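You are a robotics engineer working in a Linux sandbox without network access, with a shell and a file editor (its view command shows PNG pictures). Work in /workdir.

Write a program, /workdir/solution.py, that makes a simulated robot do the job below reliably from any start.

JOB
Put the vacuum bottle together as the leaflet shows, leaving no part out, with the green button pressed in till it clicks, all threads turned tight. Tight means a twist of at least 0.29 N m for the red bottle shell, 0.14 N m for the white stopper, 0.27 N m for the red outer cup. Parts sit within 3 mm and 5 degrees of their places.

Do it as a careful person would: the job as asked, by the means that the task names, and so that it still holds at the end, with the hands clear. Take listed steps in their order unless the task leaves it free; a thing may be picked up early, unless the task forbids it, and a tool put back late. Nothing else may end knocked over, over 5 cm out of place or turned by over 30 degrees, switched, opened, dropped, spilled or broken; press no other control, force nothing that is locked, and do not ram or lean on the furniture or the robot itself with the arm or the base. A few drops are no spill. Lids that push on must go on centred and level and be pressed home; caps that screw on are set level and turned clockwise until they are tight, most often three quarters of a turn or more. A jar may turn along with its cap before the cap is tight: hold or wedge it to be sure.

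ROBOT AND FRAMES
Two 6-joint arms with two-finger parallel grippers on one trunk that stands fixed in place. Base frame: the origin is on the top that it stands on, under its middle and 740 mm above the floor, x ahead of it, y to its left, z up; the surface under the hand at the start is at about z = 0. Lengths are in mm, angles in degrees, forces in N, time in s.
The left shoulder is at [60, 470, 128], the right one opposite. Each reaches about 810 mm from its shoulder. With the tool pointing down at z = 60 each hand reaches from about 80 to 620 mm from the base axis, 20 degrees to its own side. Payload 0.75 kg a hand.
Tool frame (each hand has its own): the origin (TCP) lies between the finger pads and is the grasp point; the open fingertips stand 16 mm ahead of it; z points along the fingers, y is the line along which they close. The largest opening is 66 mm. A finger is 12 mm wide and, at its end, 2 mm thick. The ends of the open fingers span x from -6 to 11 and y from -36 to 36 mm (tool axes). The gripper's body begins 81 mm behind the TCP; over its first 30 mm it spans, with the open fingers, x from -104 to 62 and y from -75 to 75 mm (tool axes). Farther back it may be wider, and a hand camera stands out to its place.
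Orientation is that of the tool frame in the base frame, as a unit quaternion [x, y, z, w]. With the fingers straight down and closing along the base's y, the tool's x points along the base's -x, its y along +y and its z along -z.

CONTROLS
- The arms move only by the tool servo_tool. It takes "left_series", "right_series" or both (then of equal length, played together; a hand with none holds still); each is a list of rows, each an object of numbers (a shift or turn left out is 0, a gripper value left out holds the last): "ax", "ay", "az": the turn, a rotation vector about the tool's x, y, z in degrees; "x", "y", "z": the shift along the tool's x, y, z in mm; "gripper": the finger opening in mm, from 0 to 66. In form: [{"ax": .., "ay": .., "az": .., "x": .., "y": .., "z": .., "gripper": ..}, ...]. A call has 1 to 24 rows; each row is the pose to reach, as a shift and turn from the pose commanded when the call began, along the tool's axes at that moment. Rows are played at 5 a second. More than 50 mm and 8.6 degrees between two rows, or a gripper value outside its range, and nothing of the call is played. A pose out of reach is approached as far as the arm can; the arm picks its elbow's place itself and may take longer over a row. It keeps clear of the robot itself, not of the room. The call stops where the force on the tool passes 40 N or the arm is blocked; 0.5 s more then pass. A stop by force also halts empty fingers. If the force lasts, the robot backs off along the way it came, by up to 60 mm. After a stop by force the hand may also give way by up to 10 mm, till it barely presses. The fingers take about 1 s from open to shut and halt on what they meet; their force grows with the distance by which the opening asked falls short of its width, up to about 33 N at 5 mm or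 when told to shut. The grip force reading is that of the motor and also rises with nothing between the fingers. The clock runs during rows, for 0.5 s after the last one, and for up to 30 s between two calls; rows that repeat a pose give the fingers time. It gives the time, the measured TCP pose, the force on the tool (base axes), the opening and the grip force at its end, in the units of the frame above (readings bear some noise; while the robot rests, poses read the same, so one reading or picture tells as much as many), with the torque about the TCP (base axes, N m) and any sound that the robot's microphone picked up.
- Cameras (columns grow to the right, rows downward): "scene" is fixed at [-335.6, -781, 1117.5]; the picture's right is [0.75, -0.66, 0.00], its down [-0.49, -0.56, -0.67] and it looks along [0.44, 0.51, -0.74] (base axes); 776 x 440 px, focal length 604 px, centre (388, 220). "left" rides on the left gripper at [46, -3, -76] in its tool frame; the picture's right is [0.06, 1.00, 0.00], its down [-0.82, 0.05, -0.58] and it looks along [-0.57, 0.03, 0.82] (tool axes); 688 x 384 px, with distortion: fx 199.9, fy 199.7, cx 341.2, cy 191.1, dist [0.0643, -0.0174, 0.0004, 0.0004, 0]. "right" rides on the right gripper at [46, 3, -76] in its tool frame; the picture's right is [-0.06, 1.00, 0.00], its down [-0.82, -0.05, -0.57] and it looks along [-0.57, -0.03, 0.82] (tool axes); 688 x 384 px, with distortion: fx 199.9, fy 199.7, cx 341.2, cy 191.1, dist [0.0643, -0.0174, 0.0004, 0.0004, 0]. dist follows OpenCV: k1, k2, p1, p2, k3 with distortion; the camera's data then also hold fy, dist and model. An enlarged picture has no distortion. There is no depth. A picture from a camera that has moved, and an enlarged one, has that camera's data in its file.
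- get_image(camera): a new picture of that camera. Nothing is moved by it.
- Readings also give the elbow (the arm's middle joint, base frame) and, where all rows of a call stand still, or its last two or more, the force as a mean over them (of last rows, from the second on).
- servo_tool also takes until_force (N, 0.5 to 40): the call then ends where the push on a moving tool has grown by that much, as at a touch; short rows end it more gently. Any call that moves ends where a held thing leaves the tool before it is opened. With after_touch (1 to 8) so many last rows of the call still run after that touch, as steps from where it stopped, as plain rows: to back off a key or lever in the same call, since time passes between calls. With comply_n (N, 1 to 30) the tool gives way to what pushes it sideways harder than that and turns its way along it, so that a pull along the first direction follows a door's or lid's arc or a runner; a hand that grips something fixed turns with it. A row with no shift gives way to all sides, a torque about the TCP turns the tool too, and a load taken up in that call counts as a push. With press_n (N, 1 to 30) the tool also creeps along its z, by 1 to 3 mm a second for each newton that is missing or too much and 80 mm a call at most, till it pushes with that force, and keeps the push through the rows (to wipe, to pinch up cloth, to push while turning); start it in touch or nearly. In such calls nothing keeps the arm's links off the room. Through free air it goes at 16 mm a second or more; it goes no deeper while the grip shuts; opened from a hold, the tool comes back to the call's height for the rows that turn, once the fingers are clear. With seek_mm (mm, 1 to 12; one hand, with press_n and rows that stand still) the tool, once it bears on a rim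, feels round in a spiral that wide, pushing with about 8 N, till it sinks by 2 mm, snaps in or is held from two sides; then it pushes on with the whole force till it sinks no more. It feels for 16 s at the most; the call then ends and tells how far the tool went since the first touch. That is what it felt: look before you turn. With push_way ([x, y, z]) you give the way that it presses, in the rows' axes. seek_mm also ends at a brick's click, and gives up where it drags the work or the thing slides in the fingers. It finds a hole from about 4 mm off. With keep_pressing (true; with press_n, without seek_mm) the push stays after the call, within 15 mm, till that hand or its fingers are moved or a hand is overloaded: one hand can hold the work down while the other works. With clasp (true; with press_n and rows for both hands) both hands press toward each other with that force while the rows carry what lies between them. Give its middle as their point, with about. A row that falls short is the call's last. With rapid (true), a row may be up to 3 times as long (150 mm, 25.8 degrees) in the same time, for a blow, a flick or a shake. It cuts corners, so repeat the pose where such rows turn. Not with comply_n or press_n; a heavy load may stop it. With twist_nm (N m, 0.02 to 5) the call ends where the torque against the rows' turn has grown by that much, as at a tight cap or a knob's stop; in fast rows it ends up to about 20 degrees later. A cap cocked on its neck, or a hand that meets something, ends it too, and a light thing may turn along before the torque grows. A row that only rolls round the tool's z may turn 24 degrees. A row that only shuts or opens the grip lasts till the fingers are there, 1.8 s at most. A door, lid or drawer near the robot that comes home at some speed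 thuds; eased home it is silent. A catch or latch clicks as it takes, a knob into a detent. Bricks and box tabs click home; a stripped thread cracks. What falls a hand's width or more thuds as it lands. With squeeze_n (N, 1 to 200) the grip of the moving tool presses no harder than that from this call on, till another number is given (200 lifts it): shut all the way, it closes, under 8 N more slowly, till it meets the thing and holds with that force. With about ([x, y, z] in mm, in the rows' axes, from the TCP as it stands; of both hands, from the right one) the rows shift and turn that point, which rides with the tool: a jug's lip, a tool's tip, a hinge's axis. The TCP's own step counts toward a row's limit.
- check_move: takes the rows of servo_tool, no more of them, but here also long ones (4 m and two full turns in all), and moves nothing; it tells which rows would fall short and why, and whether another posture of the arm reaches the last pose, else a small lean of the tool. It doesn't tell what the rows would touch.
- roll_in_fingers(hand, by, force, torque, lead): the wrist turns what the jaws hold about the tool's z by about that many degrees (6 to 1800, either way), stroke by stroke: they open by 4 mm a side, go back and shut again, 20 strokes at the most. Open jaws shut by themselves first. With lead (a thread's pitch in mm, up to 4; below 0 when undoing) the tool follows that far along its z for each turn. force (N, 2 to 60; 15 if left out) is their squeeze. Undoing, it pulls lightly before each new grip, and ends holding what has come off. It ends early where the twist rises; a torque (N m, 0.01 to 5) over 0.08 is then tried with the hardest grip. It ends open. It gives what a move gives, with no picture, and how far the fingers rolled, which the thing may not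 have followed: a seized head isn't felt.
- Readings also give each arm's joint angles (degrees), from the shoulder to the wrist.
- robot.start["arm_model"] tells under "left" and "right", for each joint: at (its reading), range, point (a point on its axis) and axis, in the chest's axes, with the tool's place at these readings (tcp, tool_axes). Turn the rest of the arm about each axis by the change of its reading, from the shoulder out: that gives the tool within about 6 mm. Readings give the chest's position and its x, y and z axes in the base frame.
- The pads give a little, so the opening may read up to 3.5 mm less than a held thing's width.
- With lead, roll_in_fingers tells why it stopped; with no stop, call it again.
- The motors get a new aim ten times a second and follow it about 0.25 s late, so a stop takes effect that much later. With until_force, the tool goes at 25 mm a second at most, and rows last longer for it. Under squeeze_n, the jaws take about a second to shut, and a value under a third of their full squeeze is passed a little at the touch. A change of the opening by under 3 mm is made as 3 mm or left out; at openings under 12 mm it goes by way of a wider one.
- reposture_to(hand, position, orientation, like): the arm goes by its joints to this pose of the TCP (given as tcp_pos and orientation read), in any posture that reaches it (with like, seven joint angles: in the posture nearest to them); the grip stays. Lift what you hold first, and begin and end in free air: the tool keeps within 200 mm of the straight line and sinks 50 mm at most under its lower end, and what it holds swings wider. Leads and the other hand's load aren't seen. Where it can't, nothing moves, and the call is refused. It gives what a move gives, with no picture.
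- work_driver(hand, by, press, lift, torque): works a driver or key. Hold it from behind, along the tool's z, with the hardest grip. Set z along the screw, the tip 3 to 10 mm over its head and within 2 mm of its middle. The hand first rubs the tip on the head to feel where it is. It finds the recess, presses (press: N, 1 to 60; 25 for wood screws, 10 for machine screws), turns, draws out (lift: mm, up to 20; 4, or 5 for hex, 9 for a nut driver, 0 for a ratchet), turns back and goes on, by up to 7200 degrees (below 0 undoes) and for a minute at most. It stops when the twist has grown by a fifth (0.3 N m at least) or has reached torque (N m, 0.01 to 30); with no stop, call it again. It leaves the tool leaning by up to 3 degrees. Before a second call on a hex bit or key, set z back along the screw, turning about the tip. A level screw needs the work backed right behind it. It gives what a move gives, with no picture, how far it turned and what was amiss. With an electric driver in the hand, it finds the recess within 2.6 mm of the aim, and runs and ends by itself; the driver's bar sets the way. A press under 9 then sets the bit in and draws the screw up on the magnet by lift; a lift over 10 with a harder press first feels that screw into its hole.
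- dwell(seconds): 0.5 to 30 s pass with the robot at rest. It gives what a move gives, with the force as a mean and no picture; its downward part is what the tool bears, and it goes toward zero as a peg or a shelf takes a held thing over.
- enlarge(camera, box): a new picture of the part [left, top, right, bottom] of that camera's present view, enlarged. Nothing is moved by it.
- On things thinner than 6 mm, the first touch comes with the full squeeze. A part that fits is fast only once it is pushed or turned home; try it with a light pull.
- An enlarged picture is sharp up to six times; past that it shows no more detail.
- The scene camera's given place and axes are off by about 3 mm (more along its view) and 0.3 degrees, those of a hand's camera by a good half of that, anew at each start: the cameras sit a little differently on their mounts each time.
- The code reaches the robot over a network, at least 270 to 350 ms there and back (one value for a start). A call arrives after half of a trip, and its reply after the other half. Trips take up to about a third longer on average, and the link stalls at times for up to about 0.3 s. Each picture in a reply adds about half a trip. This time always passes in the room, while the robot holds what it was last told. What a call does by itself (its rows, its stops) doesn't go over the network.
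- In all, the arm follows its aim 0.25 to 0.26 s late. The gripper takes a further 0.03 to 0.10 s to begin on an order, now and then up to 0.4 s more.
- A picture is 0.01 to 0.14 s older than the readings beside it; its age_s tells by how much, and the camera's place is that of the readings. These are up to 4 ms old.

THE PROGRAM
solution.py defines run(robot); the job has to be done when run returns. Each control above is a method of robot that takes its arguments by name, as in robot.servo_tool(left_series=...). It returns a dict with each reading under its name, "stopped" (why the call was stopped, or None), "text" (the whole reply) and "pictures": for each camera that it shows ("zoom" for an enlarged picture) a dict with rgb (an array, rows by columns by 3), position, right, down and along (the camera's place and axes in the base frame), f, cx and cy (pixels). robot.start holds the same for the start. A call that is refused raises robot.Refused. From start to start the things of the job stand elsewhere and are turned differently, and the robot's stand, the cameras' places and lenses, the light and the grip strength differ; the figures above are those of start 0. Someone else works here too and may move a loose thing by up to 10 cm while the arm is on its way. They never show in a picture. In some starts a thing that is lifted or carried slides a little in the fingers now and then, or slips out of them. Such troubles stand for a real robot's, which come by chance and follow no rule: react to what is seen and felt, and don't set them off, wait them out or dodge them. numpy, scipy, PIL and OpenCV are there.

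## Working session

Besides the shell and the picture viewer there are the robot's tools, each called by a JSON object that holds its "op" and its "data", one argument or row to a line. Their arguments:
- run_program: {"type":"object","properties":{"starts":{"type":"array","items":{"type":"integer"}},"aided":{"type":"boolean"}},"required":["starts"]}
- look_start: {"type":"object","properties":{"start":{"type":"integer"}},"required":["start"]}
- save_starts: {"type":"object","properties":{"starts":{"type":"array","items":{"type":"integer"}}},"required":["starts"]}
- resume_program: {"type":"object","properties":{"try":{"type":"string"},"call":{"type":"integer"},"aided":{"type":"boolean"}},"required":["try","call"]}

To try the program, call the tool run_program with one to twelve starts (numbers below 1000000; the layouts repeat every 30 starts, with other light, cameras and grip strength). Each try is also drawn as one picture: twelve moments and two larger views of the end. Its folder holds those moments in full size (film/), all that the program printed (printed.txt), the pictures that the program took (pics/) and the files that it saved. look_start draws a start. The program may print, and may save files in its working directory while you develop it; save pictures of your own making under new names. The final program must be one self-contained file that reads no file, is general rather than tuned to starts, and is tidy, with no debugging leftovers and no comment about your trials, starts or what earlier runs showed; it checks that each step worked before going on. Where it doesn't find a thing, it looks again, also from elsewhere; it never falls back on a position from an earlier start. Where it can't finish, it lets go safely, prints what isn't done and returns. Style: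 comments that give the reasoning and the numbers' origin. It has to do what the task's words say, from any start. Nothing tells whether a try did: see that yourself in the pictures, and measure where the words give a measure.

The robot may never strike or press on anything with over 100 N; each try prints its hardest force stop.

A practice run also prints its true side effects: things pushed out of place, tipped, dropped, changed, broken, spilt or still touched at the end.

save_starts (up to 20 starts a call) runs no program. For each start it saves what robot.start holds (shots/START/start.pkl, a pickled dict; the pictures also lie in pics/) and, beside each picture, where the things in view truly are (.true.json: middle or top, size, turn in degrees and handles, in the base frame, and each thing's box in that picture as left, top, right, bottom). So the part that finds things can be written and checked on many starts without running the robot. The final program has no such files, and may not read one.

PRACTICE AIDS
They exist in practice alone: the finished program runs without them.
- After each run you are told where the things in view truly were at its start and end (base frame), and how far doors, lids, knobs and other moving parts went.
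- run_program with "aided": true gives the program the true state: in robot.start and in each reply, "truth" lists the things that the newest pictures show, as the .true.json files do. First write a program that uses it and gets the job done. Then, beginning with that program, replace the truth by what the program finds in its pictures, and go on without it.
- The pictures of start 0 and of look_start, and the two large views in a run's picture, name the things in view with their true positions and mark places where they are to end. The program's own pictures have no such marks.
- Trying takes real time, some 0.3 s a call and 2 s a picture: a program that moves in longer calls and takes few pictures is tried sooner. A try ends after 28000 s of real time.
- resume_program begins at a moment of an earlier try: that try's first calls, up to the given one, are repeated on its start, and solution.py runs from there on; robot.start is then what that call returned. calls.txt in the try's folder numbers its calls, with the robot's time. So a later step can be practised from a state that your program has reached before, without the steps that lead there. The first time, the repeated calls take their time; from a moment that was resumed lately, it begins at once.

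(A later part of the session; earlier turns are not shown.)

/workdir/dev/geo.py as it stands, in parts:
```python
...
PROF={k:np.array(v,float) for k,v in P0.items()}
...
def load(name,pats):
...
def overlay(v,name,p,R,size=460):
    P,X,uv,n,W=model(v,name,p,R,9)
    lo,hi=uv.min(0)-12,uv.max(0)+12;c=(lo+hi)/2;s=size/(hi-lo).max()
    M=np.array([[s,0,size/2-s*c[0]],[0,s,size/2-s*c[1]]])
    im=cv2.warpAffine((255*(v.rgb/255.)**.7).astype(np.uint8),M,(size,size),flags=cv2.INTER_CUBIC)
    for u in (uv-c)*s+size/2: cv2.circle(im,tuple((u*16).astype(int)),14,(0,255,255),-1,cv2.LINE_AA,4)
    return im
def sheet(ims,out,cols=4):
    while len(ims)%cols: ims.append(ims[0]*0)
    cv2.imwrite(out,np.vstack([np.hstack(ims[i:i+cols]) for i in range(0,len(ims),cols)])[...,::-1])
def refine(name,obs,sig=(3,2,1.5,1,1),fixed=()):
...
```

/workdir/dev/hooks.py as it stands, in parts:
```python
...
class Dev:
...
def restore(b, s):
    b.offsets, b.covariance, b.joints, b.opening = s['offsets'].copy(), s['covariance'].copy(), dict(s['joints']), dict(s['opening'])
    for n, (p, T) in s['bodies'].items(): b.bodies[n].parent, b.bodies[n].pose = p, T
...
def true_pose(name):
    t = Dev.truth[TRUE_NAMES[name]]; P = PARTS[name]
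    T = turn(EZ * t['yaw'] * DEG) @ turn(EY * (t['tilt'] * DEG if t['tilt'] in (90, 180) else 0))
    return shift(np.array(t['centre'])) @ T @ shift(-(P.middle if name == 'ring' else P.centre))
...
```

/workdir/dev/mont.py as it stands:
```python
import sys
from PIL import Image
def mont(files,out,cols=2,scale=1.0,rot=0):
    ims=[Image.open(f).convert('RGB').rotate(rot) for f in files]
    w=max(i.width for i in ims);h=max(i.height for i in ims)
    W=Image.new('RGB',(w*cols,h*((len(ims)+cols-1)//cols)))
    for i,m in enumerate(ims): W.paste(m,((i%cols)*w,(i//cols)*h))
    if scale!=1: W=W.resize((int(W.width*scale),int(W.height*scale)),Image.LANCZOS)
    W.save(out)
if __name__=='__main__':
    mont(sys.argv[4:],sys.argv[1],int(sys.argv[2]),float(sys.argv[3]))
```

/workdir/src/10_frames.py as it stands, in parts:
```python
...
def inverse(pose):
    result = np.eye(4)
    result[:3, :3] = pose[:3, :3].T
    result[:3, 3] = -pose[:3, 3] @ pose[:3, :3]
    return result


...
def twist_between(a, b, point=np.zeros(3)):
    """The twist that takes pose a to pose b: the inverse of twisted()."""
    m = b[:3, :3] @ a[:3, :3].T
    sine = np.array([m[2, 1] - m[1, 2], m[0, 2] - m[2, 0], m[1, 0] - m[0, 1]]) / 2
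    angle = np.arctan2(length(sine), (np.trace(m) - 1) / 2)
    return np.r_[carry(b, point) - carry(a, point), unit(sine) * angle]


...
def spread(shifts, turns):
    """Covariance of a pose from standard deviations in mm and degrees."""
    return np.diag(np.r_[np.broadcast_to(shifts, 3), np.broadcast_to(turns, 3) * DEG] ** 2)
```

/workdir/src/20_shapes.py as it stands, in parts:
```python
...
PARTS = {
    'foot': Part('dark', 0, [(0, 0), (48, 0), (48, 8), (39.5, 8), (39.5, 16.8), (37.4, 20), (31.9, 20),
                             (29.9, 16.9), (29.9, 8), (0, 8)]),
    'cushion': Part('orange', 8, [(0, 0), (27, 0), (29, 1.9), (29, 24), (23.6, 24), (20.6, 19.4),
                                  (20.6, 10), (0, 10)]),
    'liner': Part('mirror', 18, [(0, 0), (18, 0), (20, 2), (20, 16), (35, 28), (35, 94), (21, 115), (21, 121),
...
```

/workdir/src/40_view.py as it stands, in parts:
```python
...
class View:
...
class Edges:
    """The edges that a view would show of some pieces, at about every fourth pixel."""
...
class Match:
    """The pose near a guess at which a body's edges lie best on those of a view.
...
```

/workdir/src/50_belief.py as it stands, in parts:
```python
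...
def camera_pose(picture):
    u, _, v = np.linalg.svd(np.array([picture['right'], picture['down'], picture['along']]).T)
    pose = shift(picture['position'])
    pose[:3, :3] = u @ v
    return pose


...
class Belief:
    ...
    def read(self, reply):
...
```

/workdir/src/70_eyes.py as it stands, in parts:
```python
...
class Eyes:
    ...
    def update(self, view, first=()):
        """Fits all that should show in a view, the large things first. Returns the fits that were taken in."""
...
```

```bash
cd /workdir/runs/011_start12; awk -F'[][ ]' '$2<=75' log.txt | grep -v -E '^\[[0-9]+ [0-9]+s\]       [+-] (left|right|inner|stopper|ring|strainer|outer|bumper|button|shell|gasket)' | cut -c1-190 | sed 's/  */ /g'
```

```text
[1 1s] . repos l 0 tcp [371.3 329.7 245. ] lag [-0.05 -0.22 -0.14 -0.03 -0.01 0. ] F [0.4, 0.3, 1.7] M [0.0, 0.02, 0.01] w 66.00 0.10 
[2 2s] . repos r 0 tcp [286.3 -15.8 211.4] lag [-0.01 -0.42 -0.18 -0. 0.04 0. ] F [0.9, 0.9, 1.6] M [-0.01, -0.03, 0.01] w 66.00 0.00 
[3 4s] . servo l 6 tcp [267.9 453.2 234.1] lag [-0.09 -0.72 0.04 0.01 -0.32 0.02] F [1.5, -0.6, 2.5] M [0.02, 0.02, 0.03] w 66.00 0.10 
[4 8s] . servo r 14 tcp [ 420.7 -407.4 271.9] lag [-0.38 -1.37 -0. 0.14 -0.18 -0.39] F [3.6, 0.6, 1.9] M [0.03, 0.03, -0.05] w 66.00 0.00 
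[5 12s] . servo r 14 tcp [ 219.8 -603.8 233.9] lag [-0.43 -0.56 -0.12 0.07 -0.14 -0.32] F [1.9, -1.1, 2.9] M [0.03, 0.04, 0.02] w 66.00 0.00 
[6 12s] LOOK scene camera f520
[6 12s] + board q0.73 vis0.81 n344 sur1.4 jump [-0.4 0.3 7. ] [0. 0. 0.] 
[7 12s] LOOK scene camera f972
[7 12s] + board q0.88 vis0.41 n176 sur2.1 jump [ 1. -0.4 2.7] [ 0.1 -0.1 0.2] 
[7 12s] + liner q0.58 vis0.96 n238 sur0.9 jump [ 0.6 -1. 3. ] [ 0.1 0.3 -0.2] err[0.7 1.3 0.1] tilt 0.1/0
[7 12s] + foot q0.73 vis0.90 n275 sur0.2 jump [ 0.1 -0.1 1.6] [-0.1 0. -0. ] 
[7 12s] + cushion q0.93 vis0.27 n34 sur0.8 jump [-0.2 0.3 -0.1] [ 4.2 5.7 -5.6] err[-0.3 -0.1 -0. ] tilt 9.0/10
[8 12s] LOOK scene camera f1354
[8 12s] + board q0.87 vis0.37 n159 sur1.0 jump [ 0.2 -0.3 0.3] [-0. -0. 0.1] 
[8 12s] + liner q0.58 vis0.96 n325 sur0.5 jump [0.5 0. 1.7] [ 0.1 0.1 -0.1] err[0.9 1.3 0. ] tilt 0.2/0
[8 12s] + foot q0.75 vis0.90 n382 sur0.4 jump [ 0.1 -0. 2.4] [-0.1 0.1 -0.1] 
[8 12s] + cushion q0.85 vis1.00 n176 sur0.7 jump [ 0.2 -0.2 0.7] [ 0.9 1.1 -0.5] err[-0.2 -0.1 -0. ] tilt 10.1/10
[9 12s] LOOK scene camera f1801
[9 12s] + board q0.91 vis0.21 n89 sur0.4 jump [0. 0. 0.4] [ 0.1 -0. -0. ] 
[9 12s] + cushion q0.92 vis0.67 n160 sur0.2 jump [-0. -0. 0.3] [0.1 0.4 0.1] err[-0.3 -0.1 -0.1] tilt 10.2/10
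[9 12s] PLAN cushion 0.52 ('left',) (0,)
[10 20s] . servo l 12 tcp [147.2 208.4 75.1] lag [-0.9 0.04 -0.12 0.36 -0.01 -0.92] F [0.4, -0.5, 2.3] M [0.02, -0.02, -0.03] w 66.00 0.10 
[11 20s] LOOK left camera f190
[11 20s] + board q0.73 vis0.28 n107 sur2.2 jump [ 15.7 -10.6 11.3] [ 1.1 0.2 -0.1] 
[11 20s] + cushion q0.77 vis1.00 n208 sur4.3 jump [ 0.3 1.2 -6. ] [-0.3 1.4 -3.2] err[-0.1 0.5 -0.9] tilt 10.6/10
[11 20s] + foot q0.60 vis0.42 n82 sur4.2 jump [-2.6 0.5 -2.7] [ 0.2 -0.3 -0. ] err[-0.4 -0.4 0.2] tilt 0.0/0
[11 20s] joints [-1.24 0.09 0.16 2.71 -0.06 -2.57 -0.05 0. 0. 0.05 -0. -0.05]
[12 22s] . servo l 4 tcp [150.6 207.2 47.8] lag [ 0.06 -0.16 0. -0.02 -0.08 -0.09] F [-0.3, -1.1, 1.7] M [0.01, 0.02, 0.04] w 66.00 0.00 
[13 22s] LOOK left camera f405
[13 22s] + cushion q0.78 vis1.00 n540 sur0.6 jump [-0.2 -0.4 -0.1] [-0.3 -1.7 1.7] err[-0.1 0.5 -0.9] tilt 10.7/10
[13 22s] joints [-1.17 0.17 0.24 2.78 -0.26 -2.61 -0.02 -0.01 -0. 0.08 0.01 -0.04]
[14 24s] . servo l 2 tcp [152.6 208.4 50.5] lag [-0.38 -1.06 -0.52 -0.02 -0.14 -0.04] F [0.4, -1.0, -1.3] M [0.03, -0.01, 0.02] w 66.00 0.10 
[15 25s] . servo l 2 tcp [150.6 205.4 50.6] lag [-0.27 -0.39 -0.5 0.14 0.11 -0.08] F [-0.2, -0.1, 0.4] M [0.05, -0.02, 0.04] w 66.00 0.00 
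[16 27s] . servo l 2 tcp [151.7 208.2 48.5] lag [-0.33 -0.14 -0.49 0.24 0.02 -0.58] F [0.0, 0.7, 0.3] M [0.04, 0.02, 0.01] w 66.00 0.10 
[17 28s] . servo l 2 tcp [151.6 205.5 48.5] lag [-0.3 -0.64 -0.5 0.08 0.24 -0.14] F [0.0, -0.3, -0.4] M [0.08, -0.01, 0.02] w 66.00 0.10 
[18 30s] . servo l 2 tcp [151.4 206.9 48.5] lag [-0.3 -0.64 -0.5 0.14 0.41 0.03] F [-0.4, -0.3, -0.1] M [-0.03, -0.01, 0.0] w 66.00 0.10 
[19 31s] . servo l 3 tcp [154.4 206.9 33.2] lag [ 0.23 -0.32 0.1 -0.12 -0. -0.02] F [-0.4, -0.5, 1.6] M [0.04, 0.03, -0.01] w 66.00 0.10 
[20 34s] . servo l 6 tcp [154.3 207.7 32.6] lag [ 0.12 -0.42 0.08 0.08 -0.11 -0.02] F [-0.5, 0.6, 4.7] M [0.07, 0.03, 0.0] w 51.50 15.40 
[21 36s] . servo l 5 tcp [152. 207.4 76. ] lag [ 0.13 -0.74 -0.87 0.08 -0.04 0.24] F [-0.4, -1.9, -1.9] M [0.04, -0.02, 0.04] w 51.30 14.90 
[22 36s] LOOK left camera f404
[22 36s] + board q0.73 vis0.08 n29 sur0.6 jump [-0.3 0.4 0. ] [-0.2 -0.1 0.2] 
[22 36s] - cushion q0.43 vis0.95 n539 sur3.8 jump [ 0.3 -0.8 6.4] [-6.3 -2.8 0.5] err[-0.9 -0.4 0. ] tilt 10.2/10
[22 36s] + foot q0.53 vis0.07 n28 sur1.2 jump [ 0.3 -0.5 0.9] [-0. 0.1 0.1] err[-0.4 -0.4 0.1] tilt 0.0/0
[22 36s] joints [-1.08 0.17 0.15 2.53 -0.21 -2.41 0.06 -0.03 -0.06 -0.19 0.06 0.16]
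[22 36s] HOVER cushion 0.27
[23 40s] . servo l 11 tcp [223.4 116.2 84.4] lag [ 0.08 -0.43 -0.87 0.23 0.01 -0.02] F [-1.8, 3.4, -0.6] M [0.0, -0.02, 0.0] w 51.30 15.40 
[24 43s] . servo l 11 tcp [308.2 60.9 70.5] lag [ 0.15 -0.46 -1.01 -0.04 0.14 0.38] F [-2.4, 3.4, 0.3] M [0.01, -0.03, 0.04] w 51.30 15.70 
[25 43s] LOOK left camera f190
[25 43s] + board q0.70 vis0.31 n96 sur2.8 jump [-5.1 -4.2 7.5] [-0.5 -0.7 -1. ] 
[25 43s] + foot q0.65 vis0.48 n220 sur3.4 jump [ 2. 0.3 -2.9] [ 0.5 -0.8 0.3] err[-0.2 -0.2 0.1] tilt 0.0/0
[25 43s] - liner q0.38 vis0.20 n44 sur1.3 jump [-0.5 0.9 -0.1] [-0. 0.2 0.1] err[0.9 1.2 0. ] tilt 0.1/0
[25 43s] - cushion q0.48 vis0.95 n260 sur2.1 jump [ 0.4 -0.7 4.4] [-3. -1.5 -0.4] err[-0.8 -0.3 4.7] tilt 1.5/1
[25 43s] joints [-1.36 -0.35 0.44 3.14 -0.57 -2.86 -0.12 -0.42 -0.02 0.35 -0.11 -0.22]
[26 43s] LOOK scene camera f3091
[26 43s] - liner q0.45 vis0.61 n313 sur0.6 jump [ 0.1 -0.1 0.8] [-0. 0. -0.1] err[0.9 1.1 0. ] tilt 0.1/0
[26 43s] + foot q0.57 vis0.68 n669 sur1.7 jump [ 0.2 -0.3 4. ] [ 0. 0. -0.1] err[-0.1 -0. 0.2] tilt 0.0/0
[26 43s] - cushion q0.46 vis0.45 n196 sur1.7 jump [ 2.3 3. -0.5] [-1. 0.5 -0.3] err[-0.8 -0.1 4.8] tilt 1.5/1
[26 43s] MISS [ -1.66 -1.04 -14.62] [-0.48 1.43 -0. ] sd [2.01 2.45 2.16]
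[27 46s] . servo l 2 tcp [308.7 60.4 60.2] lag [ 0.26 -0.42 0.06 -0.48 -0.17 0.27] F [-0.5, 0.7, 0.9] M [0.03, -0.05, 0.05] w 51.30 15.10 
[28 48s] . servo l 2 tcp [306.8 61. 59.6] lag [-0.06 -1.95 -0.29 -0.24 -0.63 -0.21] F [-0.3, 0.0, -2.3] M [-0.01, -0.04, -0.03] w 51.30 15.50 
[29 49s] . servo l 2 tcp [307.8 59.8 60.4] lag [-0.07 -1.96 -0.27 -0.06 -0.75 -0.13] F [1.4, -0.9, -1.2] M [0.0, 0.06, 0.01] w 51.30 15.70 
[30 50s] . servo l 2 tcp [308. 58.9 58.9] lag [-0.03 -1.97 0.11 -0.08 -0.31 0.37] F [2.8, -4.2, -0.5] M [0.0, -0.02, 0.05] w 51.30 15.60 
[31 52s] . servo l 2 tcp [307.8 60.3 58.7] lag [-0.05 -2.01 -0.43 -0.21 -0.14 -0.35] F [1.1, -2.2, -2.2] M [-0.08, 0.02, -0.02] w 51.30 15.80 
[32 52s] LOOK left camera f400
[32 52s] + foot q0.76 vis0.47 n512 sur1.9 jump [-0.2 2. -2.1] [1.1 0.2 1.2] err[-0.1 -0.1 0.2] tilt 0.0/0
[32 52s] - cushion q0.37 vis0.95 n560 sur1.3 jump [ 1.2 -0.5 1.7] [-1.9 -1.8 -0.8] err[-1.1 0.4 0.4] tilt 0.9/2
[32 52s] joints [-1.3 -0.25 0.45 3.09 -0.62 -2.81 -0.01 -0.05 0.03 0.19 -0.21 -0.15]
[32 52s] MISS [ 0.11 -1.62 6.77] [-0.73 -0.55 -0. ] sd [2.01 2.42 2.2 ]
[33 54s] . servo l 2 tcp [308. 59.2 59.5] lag [-0.07 -1.88 -0.54 -0.14 0.07 0.14] F [1.9, -2.8, -1.7] M [0.04, 0.02, 0.01] w 51.30 15.30 
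[34 55s] . servo l 2 tcp [307.1 60.8 62. ] lag [-0.06 -1.7 -0.59 0.05 -0.14 -0.03] F [1.2, -0.2, -0.5] M [-0.02, -0.04, 0.03] w 51.30 15.20 
[35 57s] . servo l 2 tcp [307.9 60.3 62.4] lag [-0.04 -1.08 -0.44 0.02 -0.59 -0.36] F [-1.5, 2.9, -0.9] M [0.04, 0.01, 0.01] w 51.30 15.50 
[36 58s] . servo l 2 tcp [308. 60.2 62.4] lag [-0.06 -1.12 -0.44 -0.08 -0.55 -0.39] F [-1.4, 1.7, -0.9] M [0.0, 0.04, 0.0] w 51.30 15.70 
[37 59s] . servo l 2 tcp [308.3 59.5 62.4] lag [-0.05 -1.12 -0.44 -0.09 -0.31 -0.19] F [0.2, 0.6, -0.3] M [0.02, 0.01, -0.03] w 51.30 15.90 
[38 59s] LOOK left camera f393
[38 59s] + foot q0.77 vis0.52 n527 sur0.7 jump [-0.2 -0.2 0.1] [1.1 0. 1. ] err[-0.1 -0.1 0.2] tilt 0.0/0
[38 59s] - cushion q0.43 vis0.95 n522 sur3.6 jump [ 0.2 -0.5 6.4] [-7. -2. -0.7] err[-0.6 0.2 1.1] tilt 0.3/2
[38 59s] joints [-1.27 -0.24 0.45 3.04 -0.63 -2.79 0.03 -0.03 0.02 0.08 -0.21 -0.14]
[38 59s] MISS [-0.41 -0.18 0.1 ] [ 0.17 -0.26 -0. ] sd [2.01 2.42 2.2 ]
[39 62s] . servo l 6 tcp [307.6 59.8 50.9] lag [-0.41 -0.48 -0.08 0.28 -0.28 -0.29] F [0.3, 0.0, 0.9] M [0.02, 0.03, -0.03] w 51.30 15.00 
[39 62s] LOWER cushion to 6.00 F 0 got [-0.46 0.24 5.65]
[40 64s] . servo l 5 tcp [307.3 59.7 45.6] lag [ 0.09 0.38 0.23 -0.17 -0.16 -0.26] F [-1.3, 0.8, 9.7] M [-0.01, -0.12, -0.04] w 51.50 15.90 
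[40 64s] LOWER cushion to 0.00 F 5 got [-0.63 0.18 0.41]
[41 66s] . servo l 2 tcp [307.4 59.8 45.8] lag [-0.06 -1.09 -0.47 -0.05 -0.18 0.07] F [0.1, -0.1, 2.0] M [0.01, 0.01, -0.03] w 51.50 15.90 
[42 68s] . servo l 6 tcp [305.2 58.3 45.8] lag [ 0.23 -1.08 -0.48 -0.01 -0.1 0.17] F [0.7, -2.6, 0.5] M [0.04, -0.01, -0.03] w 66.00 0.10 
[43 70s] . servo l 5 tcp [305.8 59.1 88.5] lag [-0.1 -2.02 -0.89 -0.26 -0.06 0.08] F [1.0, 0.0, -1.8] M [-0.05, 0.01, 0.02] w 66.00 0.10 
[44 70s] LOOK left camera f410
[44 70s] + foot q0.83 vis0.66 n612 sur1.5 jump [ 3.2 -1.3 -0.4] [1. 0.2 0.6] err[-1.1 0.5 0.2] tilt 0.0/0
[44 70s] + cushion q0.83 vis0.92 n418 sur1.6 jump [ 2.2 -2.7 -3. ] [0.5 0.6 0.3] err[-0.7 0.5 1.7] tilt 0.8/0
[44 70s] joints [-1.25 -0.25 0.45 2.96 -0.62 -2.76 0. -0.09 0.06 -0.16 -0.06 -0.1 ]
[45 70s] LOOK scene camera f3091
[45 70s] + board q0.59 vis0.03 n14 sur0.1 jump [0. 0. 0.1] [ 0. 0. -0.] 
[45 70s] - liner q0.48 vis0.64 n329 sur0.6 jump [ 0.2 -0. 0.9] [-0.1 0.1 -0.1] err[0.9 1.1 0. ] tilt 0.1/0
[45 70s] + foot q0.52 vis0.66 n643 sur1.0 jump [ 1.4 -0.4 4.4] [ 0.1 0. -0.1] err[0.2 0.5 0.2] tilt 0.0/0
[45 70s] + cushion q0.83 vis0.85 n366 sur2.8 jump [-0.1 1.6 -0.8] [-0. 2.4 3.7] err[0.3 0.2 0.2] tilt 0.3/0
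[45 70s] PLAN liner 1.06 ('right',) (-30,)
[46 76s] . servo l 18 tcp [264.7 452.8 241.1] lag [-0.26 -0.39 -0.16 0.12 -0.26 -0.88] F [2.1, -1.0, 1.5] M [0.01, -0.02, -0.01] w 66.00 0.10 
[47 82s] . servo r 21 tcp [ 304.5 -132.3 179.4] lag [ 0.12 -0.42 -0.87 0.23 -0.28 -0.21] F [-2.7, -3.4, -0.6] M [-0.06, 0.03, -0.06] w 53.90 0.00 
[48 82s] LOOK right camera f190
[48 82s] + board q0.67 vis0.37 n119 sur1.2 jump [ 7.6 -6.4 4.4] [ 0.3 0.6 -1. ] 
[48 82s] - liner q0.42 vis1.00 n227 sur5.0 jump [-4.9 -1.8 1.6] [0.3 0.8 0.4] err[ 0.9 0.9 -0. ] tilt 0.1/0
[48 82s] + foot q0.68 vis0.65 n120 sur4.3 jump [-2.2 -2.5 -2.1] [-0.3 0.4 -0.3] err[0.2 0.4 0.1] tilt 0.0/0
[48 82s] + cushion q0.71 vis0.59 n67 sur1.8 jump [-0.7 -0.6 -0.2] [-0.2 -0.4 0.7] err[0.4 0.1 0.1] tilt 0.3/0
[48 82s] joints [ 0.66 -0.76 0.3 -1.38 -0.52 2.5 0.03 -0.02 0.01 -0.03 -0.01 0.05]
[49 84s] . servo r 2 tcp [ 308.2 -127.7 169.5] lag [-0.48 -0.31 -0.14 0.42 -0.04 -0.61] F [-0.7, 0.2, 2.0] M [-0.01, -0.02, 0.0] w 53.90 0.00 
[50 84s] LOOK right camera f363
[50 84s] + board q0.79 vis0.28 n89 sur1.9 jump [-0.5 5.2 0.1] [-0.4 -0. 0.2] 
[50 84s] + liner q0.53 vis0.95 n432 sur5.5 jump [-1.1 -0.9 -4.8] [ 0.3 -0.1 -0.2] err[ 0.6 -0.3 1.2] tilt 0.1/0
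[50 84s] + foot q0.51 vis0.63 n233 sur5.0 jump [ 0.2 -2.5 -0.2] [ 0.3 0.1 -0.5] err[ 0.3 0.2 -0. ] tilt 0.0/0
[50 84s] + cushion q0.78 vis0.45 n80 sur3.1 jump [ 0.2 -1. 0.3] [-0.5 -1.1 0.9] err[ 0.4 0. -0.2] tilt 0.7/0
[50 84s] joints [ 0.54 -0.24 -0.07 -0.93 -0.44 2.08 0.06 0.18 -0.04 0.08 -0.07 0.06]
[51 86s] . servo r 2 tcp [ 306.7 -129.6 175.5] lag [-0.13 -1.31 -0.52 -0.13 -0.35 0.31] F [1.0, 2.2, -1.4] M [0.03, -0.01, -0.02] w 53.90 0.00 
[52 87s] . servo r 2 tcp [ 307.5 -128.1 176.4] lag [-0.19 -0.73 -0.52 -0.06 -0.51 0.02] F [0.3, 0.8, 0.7] M [-0.05, 0.05, -0.02] w 53.90 0.00 
[53 89s] . servo r 5 tcp [ 316.6 -114.3 147.8] lag [ 0.15 -0.4 -0.09 0.21 -0.04 -0.37] F [0.9, 1.1, 2.2] M [-0.04, 0.06, -0.01] w 53.90 0.10 
[54 91s] . servo r 2 tcp [ 316. -115.9 147.6] lag [-0.13 -1.57 -0.74 0.27 0.2 -0.05] F [1.4, 1.3, -2.2] M [0.02, -0.01, 0.01] w 53.90 0.10 
[55 93s] . servo r 6 tcp [ 316.4 -116.2 152.3] lag [-0.04 -1.03 -0.63 0.17 0.09 0.05] F [0.4, -0.2, 1.3] M [0.05, -0.03, -0.03] w 11.20 0.10 stopped in row 4 (right hand): the held thi
[56 95s] . servo r 5 tcp [ 316.2 -116.5 200.4] lag [-0.1 -0.51 -1.08 -0.3 0.4 0.14] F [0.3, 1.4, -2.2] M [0.05, 0.0, 0.03] w 0.00 21.80 
[57 95s] LOOK right camera f333
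[57 95s] + board q0.89 vis0.19 n62 sur0.8 jump [ 1. -2. -0.] [0.1 0.1 0. ] 
[57 95s] - liner q0.27 vis0.71 n320 sur3.1 jump [-1.8 -6.5 1.1] [-2.2 -0.2 -0.6] err[ 2.2 0.6 50. ] tilt 1.3/0
[57 95s] + foot q0.75 vis0.38 n125 sur2.1 jump [0.2 0.4 1. ] [0.1 0. 0. ] err[ 0.4 0.4 -0.1] tilt 0.0/0
[57 95s] + cushion q0.89 vis0.71 n109 sur0.2 jump [-0. 0.1 -0.2] [-0.1 -0.2 0.2] err[ 0.5 0.1 -0.3] tilt 0.7/0
[57 95s] joints [ 0.64 -0.35 0.02 -1.15 -0.54 2.3 0.09 -0.03 0.08 -0.12 -0.16 0.13]
[57 95s] HOVER liner 0.03
[58 98s] . servo r 8 tcp [311.2 54.3 207.1] lag [ 0.19 -0.11 -0.05 0.02 -0.16 0.25] F [-1.1, -5.2, -1.9] M [0.04, 0.0, 0.03] w 0.00 21.70 
[59 98s] LOOK right camera f190
[59 98s] + board q0.90 vis0.18 n57 sur2.3 jump [-2.2 3.3 -3.4] [-0. -0. -0.7] 
[59 98s] - liner q0.20 vis0.67 n192 sur2.1 jump [ 2.2 -4.7 -1.5] [ 0.4 -0.6 -1.5] err[ -3.7 172.6 52.3] tilt 0.5/0
[59 98s] joints [ 0.39 -0.23 -0.03 -0.51 -0.59 1.74 -0.05 0.27 -0.05 0.26 -0.26 0.2 ]
[60 98s] LOOK scene camera f1930
[60 98s] + board q0.80 vis0.23 n100 sur0.5 jump [0. 0.1 0.2] [ 0. -0. 0.] 
[60 98s] + liner q0.55 vis0.08 n38 sur2.8 jump [2.2 2.9 0.3] [ 1.3 4.2 -4.2] err[ -2.5 169.9 50.1] tilt 5.5/0
[60 98s] MISS [-11. 0.4 -14.03] [0.75 5.45 0. ] sd [1.62 0.78 1.77]
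[61 101s] . servo r 3 tcp [317.8 52. 191.9] lag [-0.13 -0.07 0.67 0.26 -0.51 -0.34] F [-1.3, -2.6, -0.8] M [0.0, -0.07, -0.03] w 0.00 21.90 
[62 103s] . servo r 2 tcp [316.2 55.3 193.1] lag [ 0.34 -0.66 0.67 0.19 -0.44 0.08] F [1.0, 0.3, 0.8] M [-0.04, 0.01, 0.07] w 0.00 21.90 
[63 104s] . servo r 2 tcp [316.1 54.6 192.9] lag [ 0.04 -0.64 0.67 0.28 -0.24 -0.33] F [-1.3, -1.1, -0.8] M [0.06, 0.0, -0.03] w 0.00 21.70 
[64 105s] . servo r 2 tcp [315.9 54.3 192.6] lag [ 0.05 -0.66 0.65 0.42 -0.51 0.01] F [0.2, -0.2, 0.0] M [0.04, -0.01, 0.03] w 0.00 22.10 
[65 106s] . servo r 2 tcp [316.2 54.8 193. ] lag [ 0.05 -0.64 0.65 0.41 -0.48 0.02] F [-0.2, 1.3, 1.1] M [-0.07, -0.02, 0.03] w 0.00 21.50 
[66 106s] LOOK right camera f345
[66 106s] + board q0.80 vis0.15 n48 sur0.6 jump [ 0.6 -0.4 0.3] [0.1 0.1 0.1] 
[66 106s] - liner q0.16 vis0.65 n293 sur1.6 jump [-0.3 -2. 0.9] [ 2.9 -1.1 0.8] err[ -5.1 170.4 39.1] tilt 0.6/0
[66 106s] joints [ 0.47 -0.29 -0.05 -0.71 -0.49 1.86 0.02 0.14 0.07 0.04 -0.28 0.11]
[66 106s] MISS [-2.25 -1.18 -2.66] [-0.19 0.57 0. ] sd [1.64 0.78 1.79]
[67 109s] . servo r 2 tcp [314.8 54.3 193.2] lag [ 0.03 -0.64 0.59 0.35 -0.28 0.02] F [0.8, 0.4, 0.5] M [0.04, -0.04, 0.02] w 0.00 22.00 
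[68 110s] . servo r 2 tcp [315.2 54.7 193.6] lag [ 0.06 -0.65 0.58 0.16 -0.42 -0.41] F [1.2, 3.1, 0.6] M [-0.02, 0.02, 0.0] w 0.00 21.70 
[69 112s] . servo r 2 tcp [314.9 54.2 193.3] lag [ 0.05 -0.65 0.59 0.19 -0.47 -0.05] F [1.4, 0.4, 0.8] M [0.05, -0.04, -0.03] w 0.00 22.00 
[70 113s] . servo r 2 tcp [315.1 54.6 193.5] lag [ 0.05 -0.65 0.57 0.19 -0.45 -0.05] F [1.4, 2.8, 0.5] M [-0.06, 0.01, 0.01] w 0.00 22.00 
[71 114s] . servo r 2 tcp [315.1 53.2 192.7] lag [ 0.06 -0.68 -0.14 0.37 -0.34 -0.21] F [-1.0, -2.0, -2.0] M [-0.1, 0.05, 0.0] w 0.00 22.10 
[72 114s] LOOK right camera f345
[72 114s] + board q0.77 vis0.15 n47 sur1.2 jump [ 0.9 -1.4 0.6] [0.1 0. 0.2] 
[72 114s] - liner q0.15 vis0.65 n293 sur1.6 jump [ 0.3 1.3 -1.9] [ 0.7 -0.3 -0.2] err[ -6. 168.1 39.7] tilt 0.5/0
[72 114s] joints [ 0.54 -0.35 -0.05 -0.89 -0.43 1.97 0.09 0.03 0.09 -0.17 -0.24 0.09]
[72 114s] MISS [-1.1 1.77 -3.27] [0.24 0.41 0. ] sd [1.63 0.8 1.8 ]
[73 116s] . servo r 2 tcp [314.4 55.2 195.2] lag [ 0.05 -0.66 0.62 0.05 -0.39 0.07] F [1.3, 2.8, 2.2] M [-0.08, 0.02, 0.01] w 0.00 21.80 
[74 118s] . servo r 2 tcp [315.3 54.8 195.2] lag [ 0.03 -0.66 0.63 0.05 0.05 0.06] F [1.8, 2.8, 0.6] M [0.02, -0.02, -0.02] w 0.00 22.30 
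[75 119s] . servo r 2 tcp [315.4 54.4 194.4] lag [ 0.07 -0.66 0.53 0.44 0.04 0.1 ] F [1.6, 3.1, 0.9] M [0.02, -0.02, 0.02] w 0.00 21.50 
```

```bash
cd /workdir/runs/011_start12; python3 ../../dev/mont.py /tmp/a.png 2 0.9 v013.jpg v022.jpg v026.jpg v044.jpg v050.jpg v057.jpg; grep -h "the held" log.txt | cut -c150-600 | head -3
```

```text
opped in row 4 (right hand): the held thing left the tool; the commanded pose is now the measured one stopped in row 4 (right hand): the held thing left the tool; the commanded pose is now the measured one
```

View /tmp/a.png

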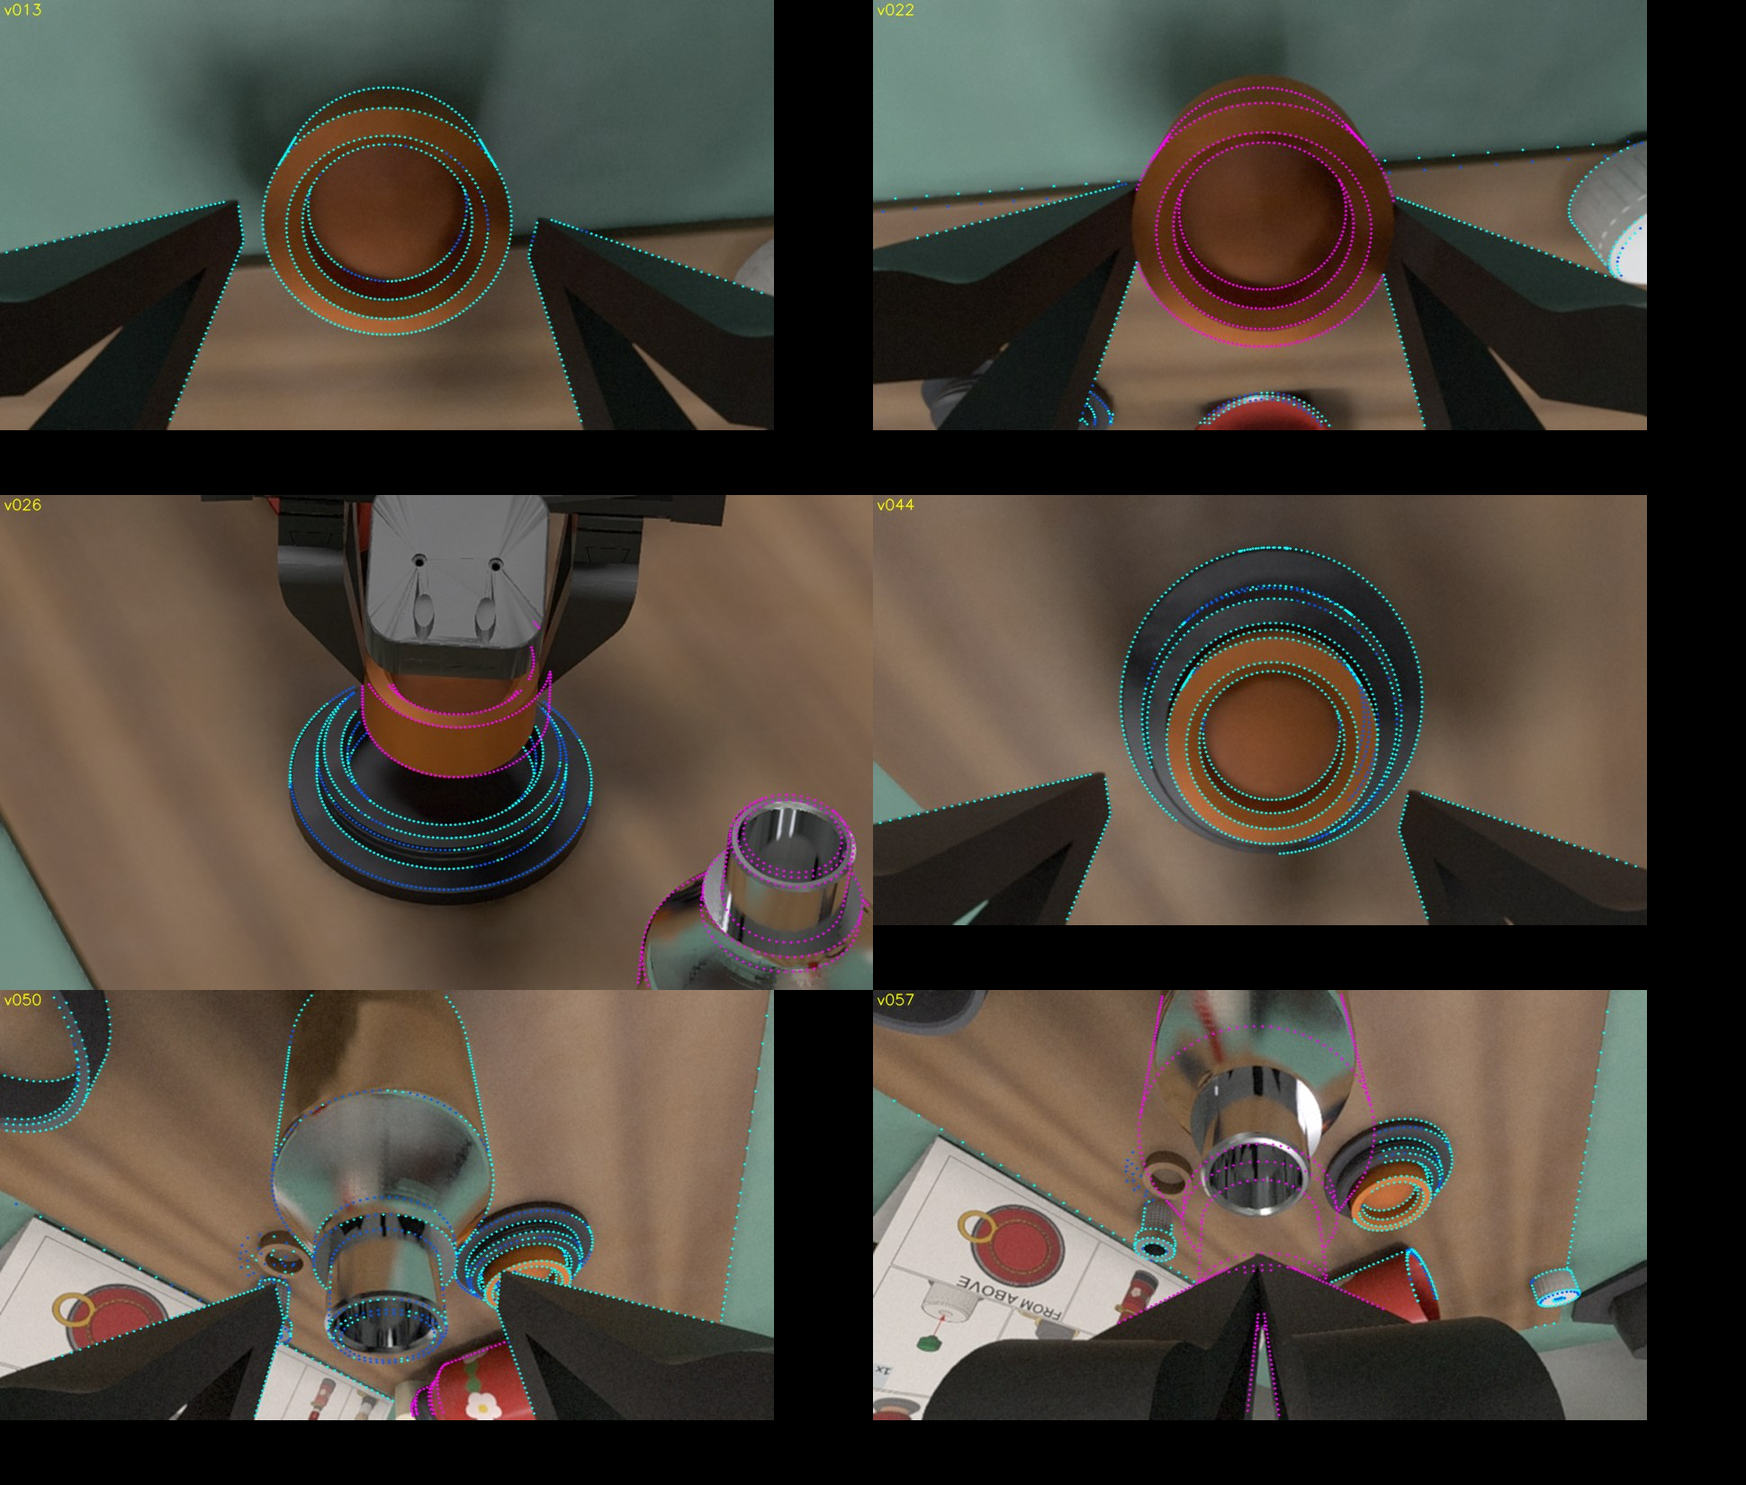

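```bash
cd /workdir; cat > dev/lib.py <<'E'
import sys,glob,pickle,json,os
os.environ['OPENBLAS_NUM_THREADS']='1'
from PIL import Image
src='\n\n'.join(open(f).read() for f in sorted(glob.glob('/workdir/src/*.py')))+'\n'+open('/workdir/dev/hooks.py').read()
open('/tmp/libsrc.py','w').write(src);exec(compile(src,'/tmp/libsrc.py','exec'))
Dev.f=sys.stdout;Dev.snap=False
def rundir(k):
    k=str(k);n,_,s=k.partition('_');return sorted(glob.glob(f'/workdir/runs/{int(n):03d}_start{s or "*"}'))[0]
def load_pic(d,n,kind='zoom'):
    j=json.load(open(f'{d}/pics/{n:03d}_{kind}.json'));j['rgb']=np.array(Image.open(f'{d}/pics/{n:03d}_{kind}.png').convert('RGB'));return j
_B=None
def snapshot(k,n):
    global _B
    d=rundir(k);s=pickle.load(open(f'{d}/s{n:03d}.pkl','rb'))
    b=Belief(pickle.load(open('/workdir/shots/0/start.pkl','rb')) if _B is None else _B)
    if _B is None: _B=pickle.load(open('/workdir/shots/0/start.pkl','rb'))
    restore(b,s['state']);Dev.fresh=s['truth'];Dev.truth.update(s['truth'])
    return b,View(s['camera'],load_pic(d,n))
def crop(view,pieces,size=760,dots=True,gamma=.7):
    e=Edges(view,pieces,[]);lo,hi=e.pixels.min(0)-12,e.pixels.max(0)+12;c=(lo+hi)/2;s=size/(hi-lo).max();W=int(min(size,(hi-lo)[0]*s+20))
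    M=np.array([[s,0,W/2-s*c[0]],[0,s,size/2-s*c[1]]])
    im=cv2.warpAffine((255*(view.rgb/255.)**gamma).astype(np.uint8),M,(W,size),flags=cv2.INTER_CUBIC)
    if dots:
        for u in (e.pixels-c)*s+[W/2,size/2]: cv2.circle(im,tuple((u*16).astype(int)),14,(0,255,255),-1,cv2.LINE_AA,4)
    return im
def row(ims,out='/tmp/a.png'): cv2.imwrite(out,np.hstack(ims)[...,::-1])
E
cat runs/011_start12/pics/050_zoom.json | head -c 600; echo; cat > /tmp/t.py <<'E'
exec(open('/workdir/dev/lib.py').read())
ims=[]
for f,tr in(('007_start13/s_bottle_liner.pkl','007_start13'),('007_start22/s_bottle_liner.pkl','007_start22')):
    p=pickle.load(open('runs/'+f,'rb'))['pic'];Dev.truth=json.load(open(f'runs/{tr}/truth.json'));print(Dev.truth['bottle liner'])
    v=View('x',p);Zc=inverse(camera_pose(p))@true_pose('liner');P=PARTS['liner']
    m=Match(v,lambda T:[(P,T)],P.centre,Zc,spread((8,8,3),.3),[]);print(m.quality,twist_between(Zc,m.pose,P.centre))
    ims+=[crop(v,[(P,m.pose)],900,False),crop(v,[(P,m.pose)],900)]
row(ims)
E
python3 /tmp/t.py
```

```text
{'name': 'bottle liner', 'centre': [318.0, -160.0, 81.0], 'size': [70.0, 70.0, 145.0], 'yaw': -90.0, 'tilt': 0, 'foot_top_z': [8.0, 153.0]}
0.519016078822567 [-5.82  7.32  0.41 -0.    0.   -0.  ]
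{'name': 'bottle liner', 'centre': [318.0, -210.0, 81.0], 'size': [70.0, 70.0, 145.0], 'yaw': -90.0, 'tilt': 0, 'foot_top_z': [8.0, 153.0]}
0.6816081210074676 [-3.81 -2.71  6.23  0.    0.   -0.  ]cat: runs/011_start12/pics/050_zoom.json: No such file or directory
```

View /tmp/a.png

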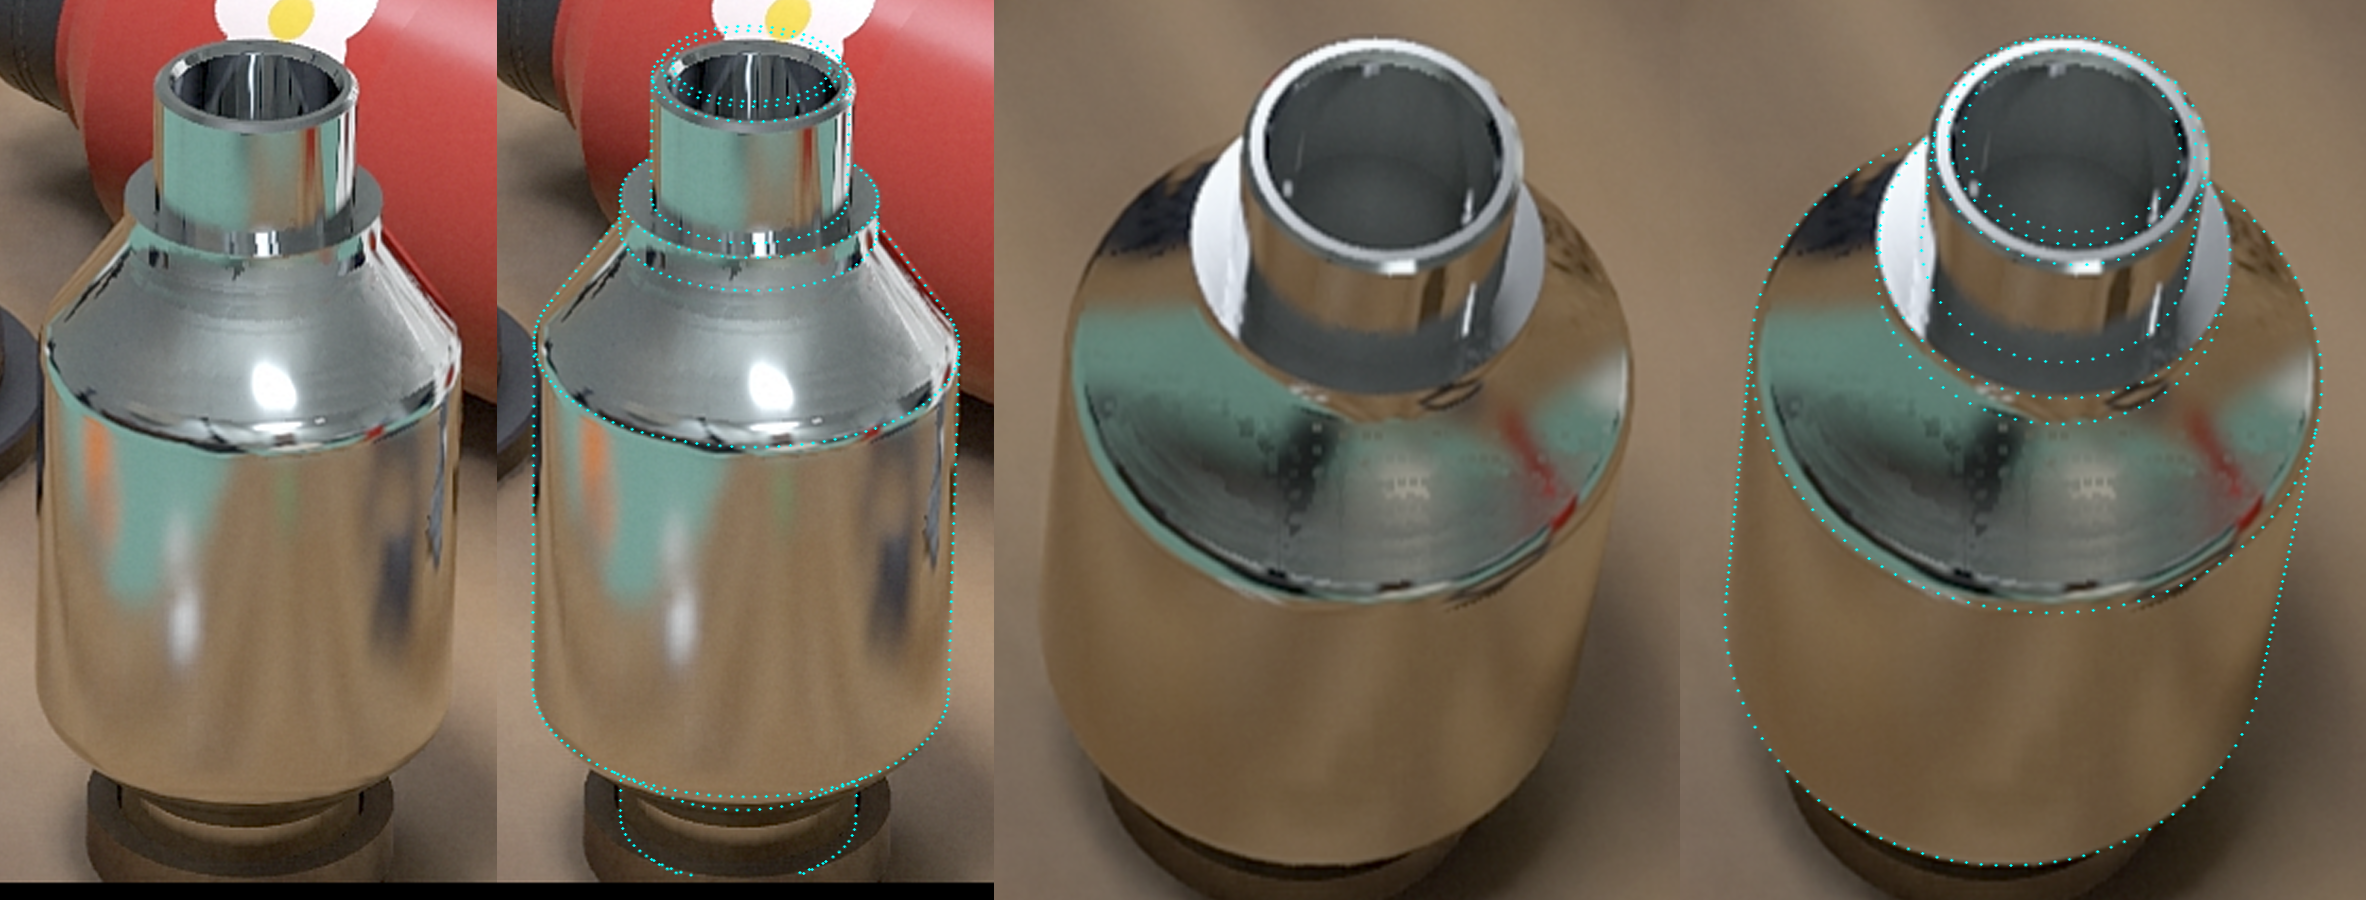

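```bash
cd /workdir; ls runs/011_start12/pics | sed -n '5,14p' | tr '\n' ' '; sed -n '5,12p' runs/011_start12/calls.txt | tr '\n' ';'; cat > /tmp/t.py <<'E'
import sys; sys.path.insert(0,'/workdir/dev')
from geo import *
import geo
PROF['bottle_liner']=np.array([(0,0),(18,0),(20,2),(20,19),(35,31),(35,97),(21,119),(21,124),(16,124),(16,143.5),(15,145),(13.8,145),(12.7,143.5),(12.7,100),(0,100)],float)
PROF['red_bottle_shell']=np.array([(41,0),(43,0),(43,116),(28.5,135),(28.5,138),(25.2,138),(25.2,159),(24.2,160),(16.6,160),(16.6,171),(15.8,172),(13.6,172),(12.7,171),(12.7,150),(39,118),(40,2)],float)
ims=[]
for name in('bottle_liner','red_bottle_shell'):
    obs=load(name,['006*/h*','007*/[lr]*','007_*/s'])
    obs.sort(key=lambda o:-o[3]);print(name,[round(float(o[3]),2) for o in obs])
    obs=[o for o in obs if o[3]>.7*obs[0][3]]
    refine(name,obs);refine(name,obs)
    obs.sort(key=lambda o:-o[3]*o[0].f/np.linalg.norm(o[1]-o[0].o))
    ims+=[overlay(o[0],name,o[1],o[2],560) for o in obs[:3]]
sheet(ims,'/tmp/a.png',3)
E
python3 /tmp/t.py
```

```text
000_scene.json 000_scene.png 007_zoom.json 007_zoom.png 008_zoom.json 008_zoom.png 009_zoom.json 009_zoom.png 011_zoom.json 011_zoom.png 5 11.8 s servo_tool;6 12.2 s enlarge;7 12.9 s enlarge;8 13.8 s enlarge;9 14.7 s enlarge;10 19.5 s servo_tool;11 19.9 s enlarge;12 22.1 s servo_tool;bottle_liner [0.6, 0.6, 0.59, 0.58, 0.57, 0.56, 0.56, 0.54, 0.54, 0.54, 0.54, 0.52, 0.5, 0.45, 0.45, 0.42, 0.37, 0.32]
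bottle_liner 15 (0.0,0.0)#0 (18.0,0.0)#0 (20.2,0.0)#101 (20.2,17.0)#19 (35.0,28.6)#840 (35.0,96.2)#1004 (21.2,118.5)#278 (21.2,123.5)#540 (16.4,123.5)#197 (16.4,143.4)#412 (15.2,145.0)#370 (14.3,145.0)#411 (13.2,143.1)#280 (13.2,99.7)#1 (0.0,99.7)#0
bottle_liner 15 (0.0,0.0)#0 (18.0,0.0)#0 (20.2,-0.3)#102 (20.2,17.2)#19 (35.0,28.2)#843 (35.0,96.3)#984 (21.2,118.4)#281 (21.2,123.4)#545 (16.4,123.4)#209 (16.6,143.6)#487 (15.2,145.0)#357 (14.3,145.0)#418 (13.3,142.9)#270 (13.3,98.4)#1 (0.0,98.4)#0
red_bottle_shell [0.61, 0.59, 0.57, 0.56, 0.55, 0.55, 0.53, 0.52, 0.51, 0.5, 0.5, 0.5, 0.5, 0.49, 0.46, 0.4, 0.38, 0.36, 0.34, 0.26, 0.24]
red_bottle_shell 15 (41.1,0.0)#453 (43.0,0.0)#1310 (43.0,114.6)#1206 (28.4,135.4)#290 (28.4,136.1)#438 (24.9,136.1)#206 (24.9,159.7)#407 (24.6,160.2)#285 (16.5,160.2)#100 (16.5,171.2)#191 (15.9,172.0)#206 (13.6,172.0)#123 (13.0,171.4)#78 (13.0,149.6)#1 (38.2,117.4)#2 (39.7,2.1)#123
red_bottle_shell 15 (41.1,0.0)#453 (43.0,0.0)#1323 (43.0,114.6)#1247 (28.4,136.0)#531 (28.4,136.0)#474 (24.9,136.0)#264 (24.9,159.7)#469 (24.8,159.9)#337 (15.6,159.9)#98 (16.8,171.3)#220 (16.2,172.0)#234 (13.1,172.0)#140 (13.1,171.9)#132 (13.1,150.2)#6 (38.2,117.4)#1 (39.7,2.1)#122
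```

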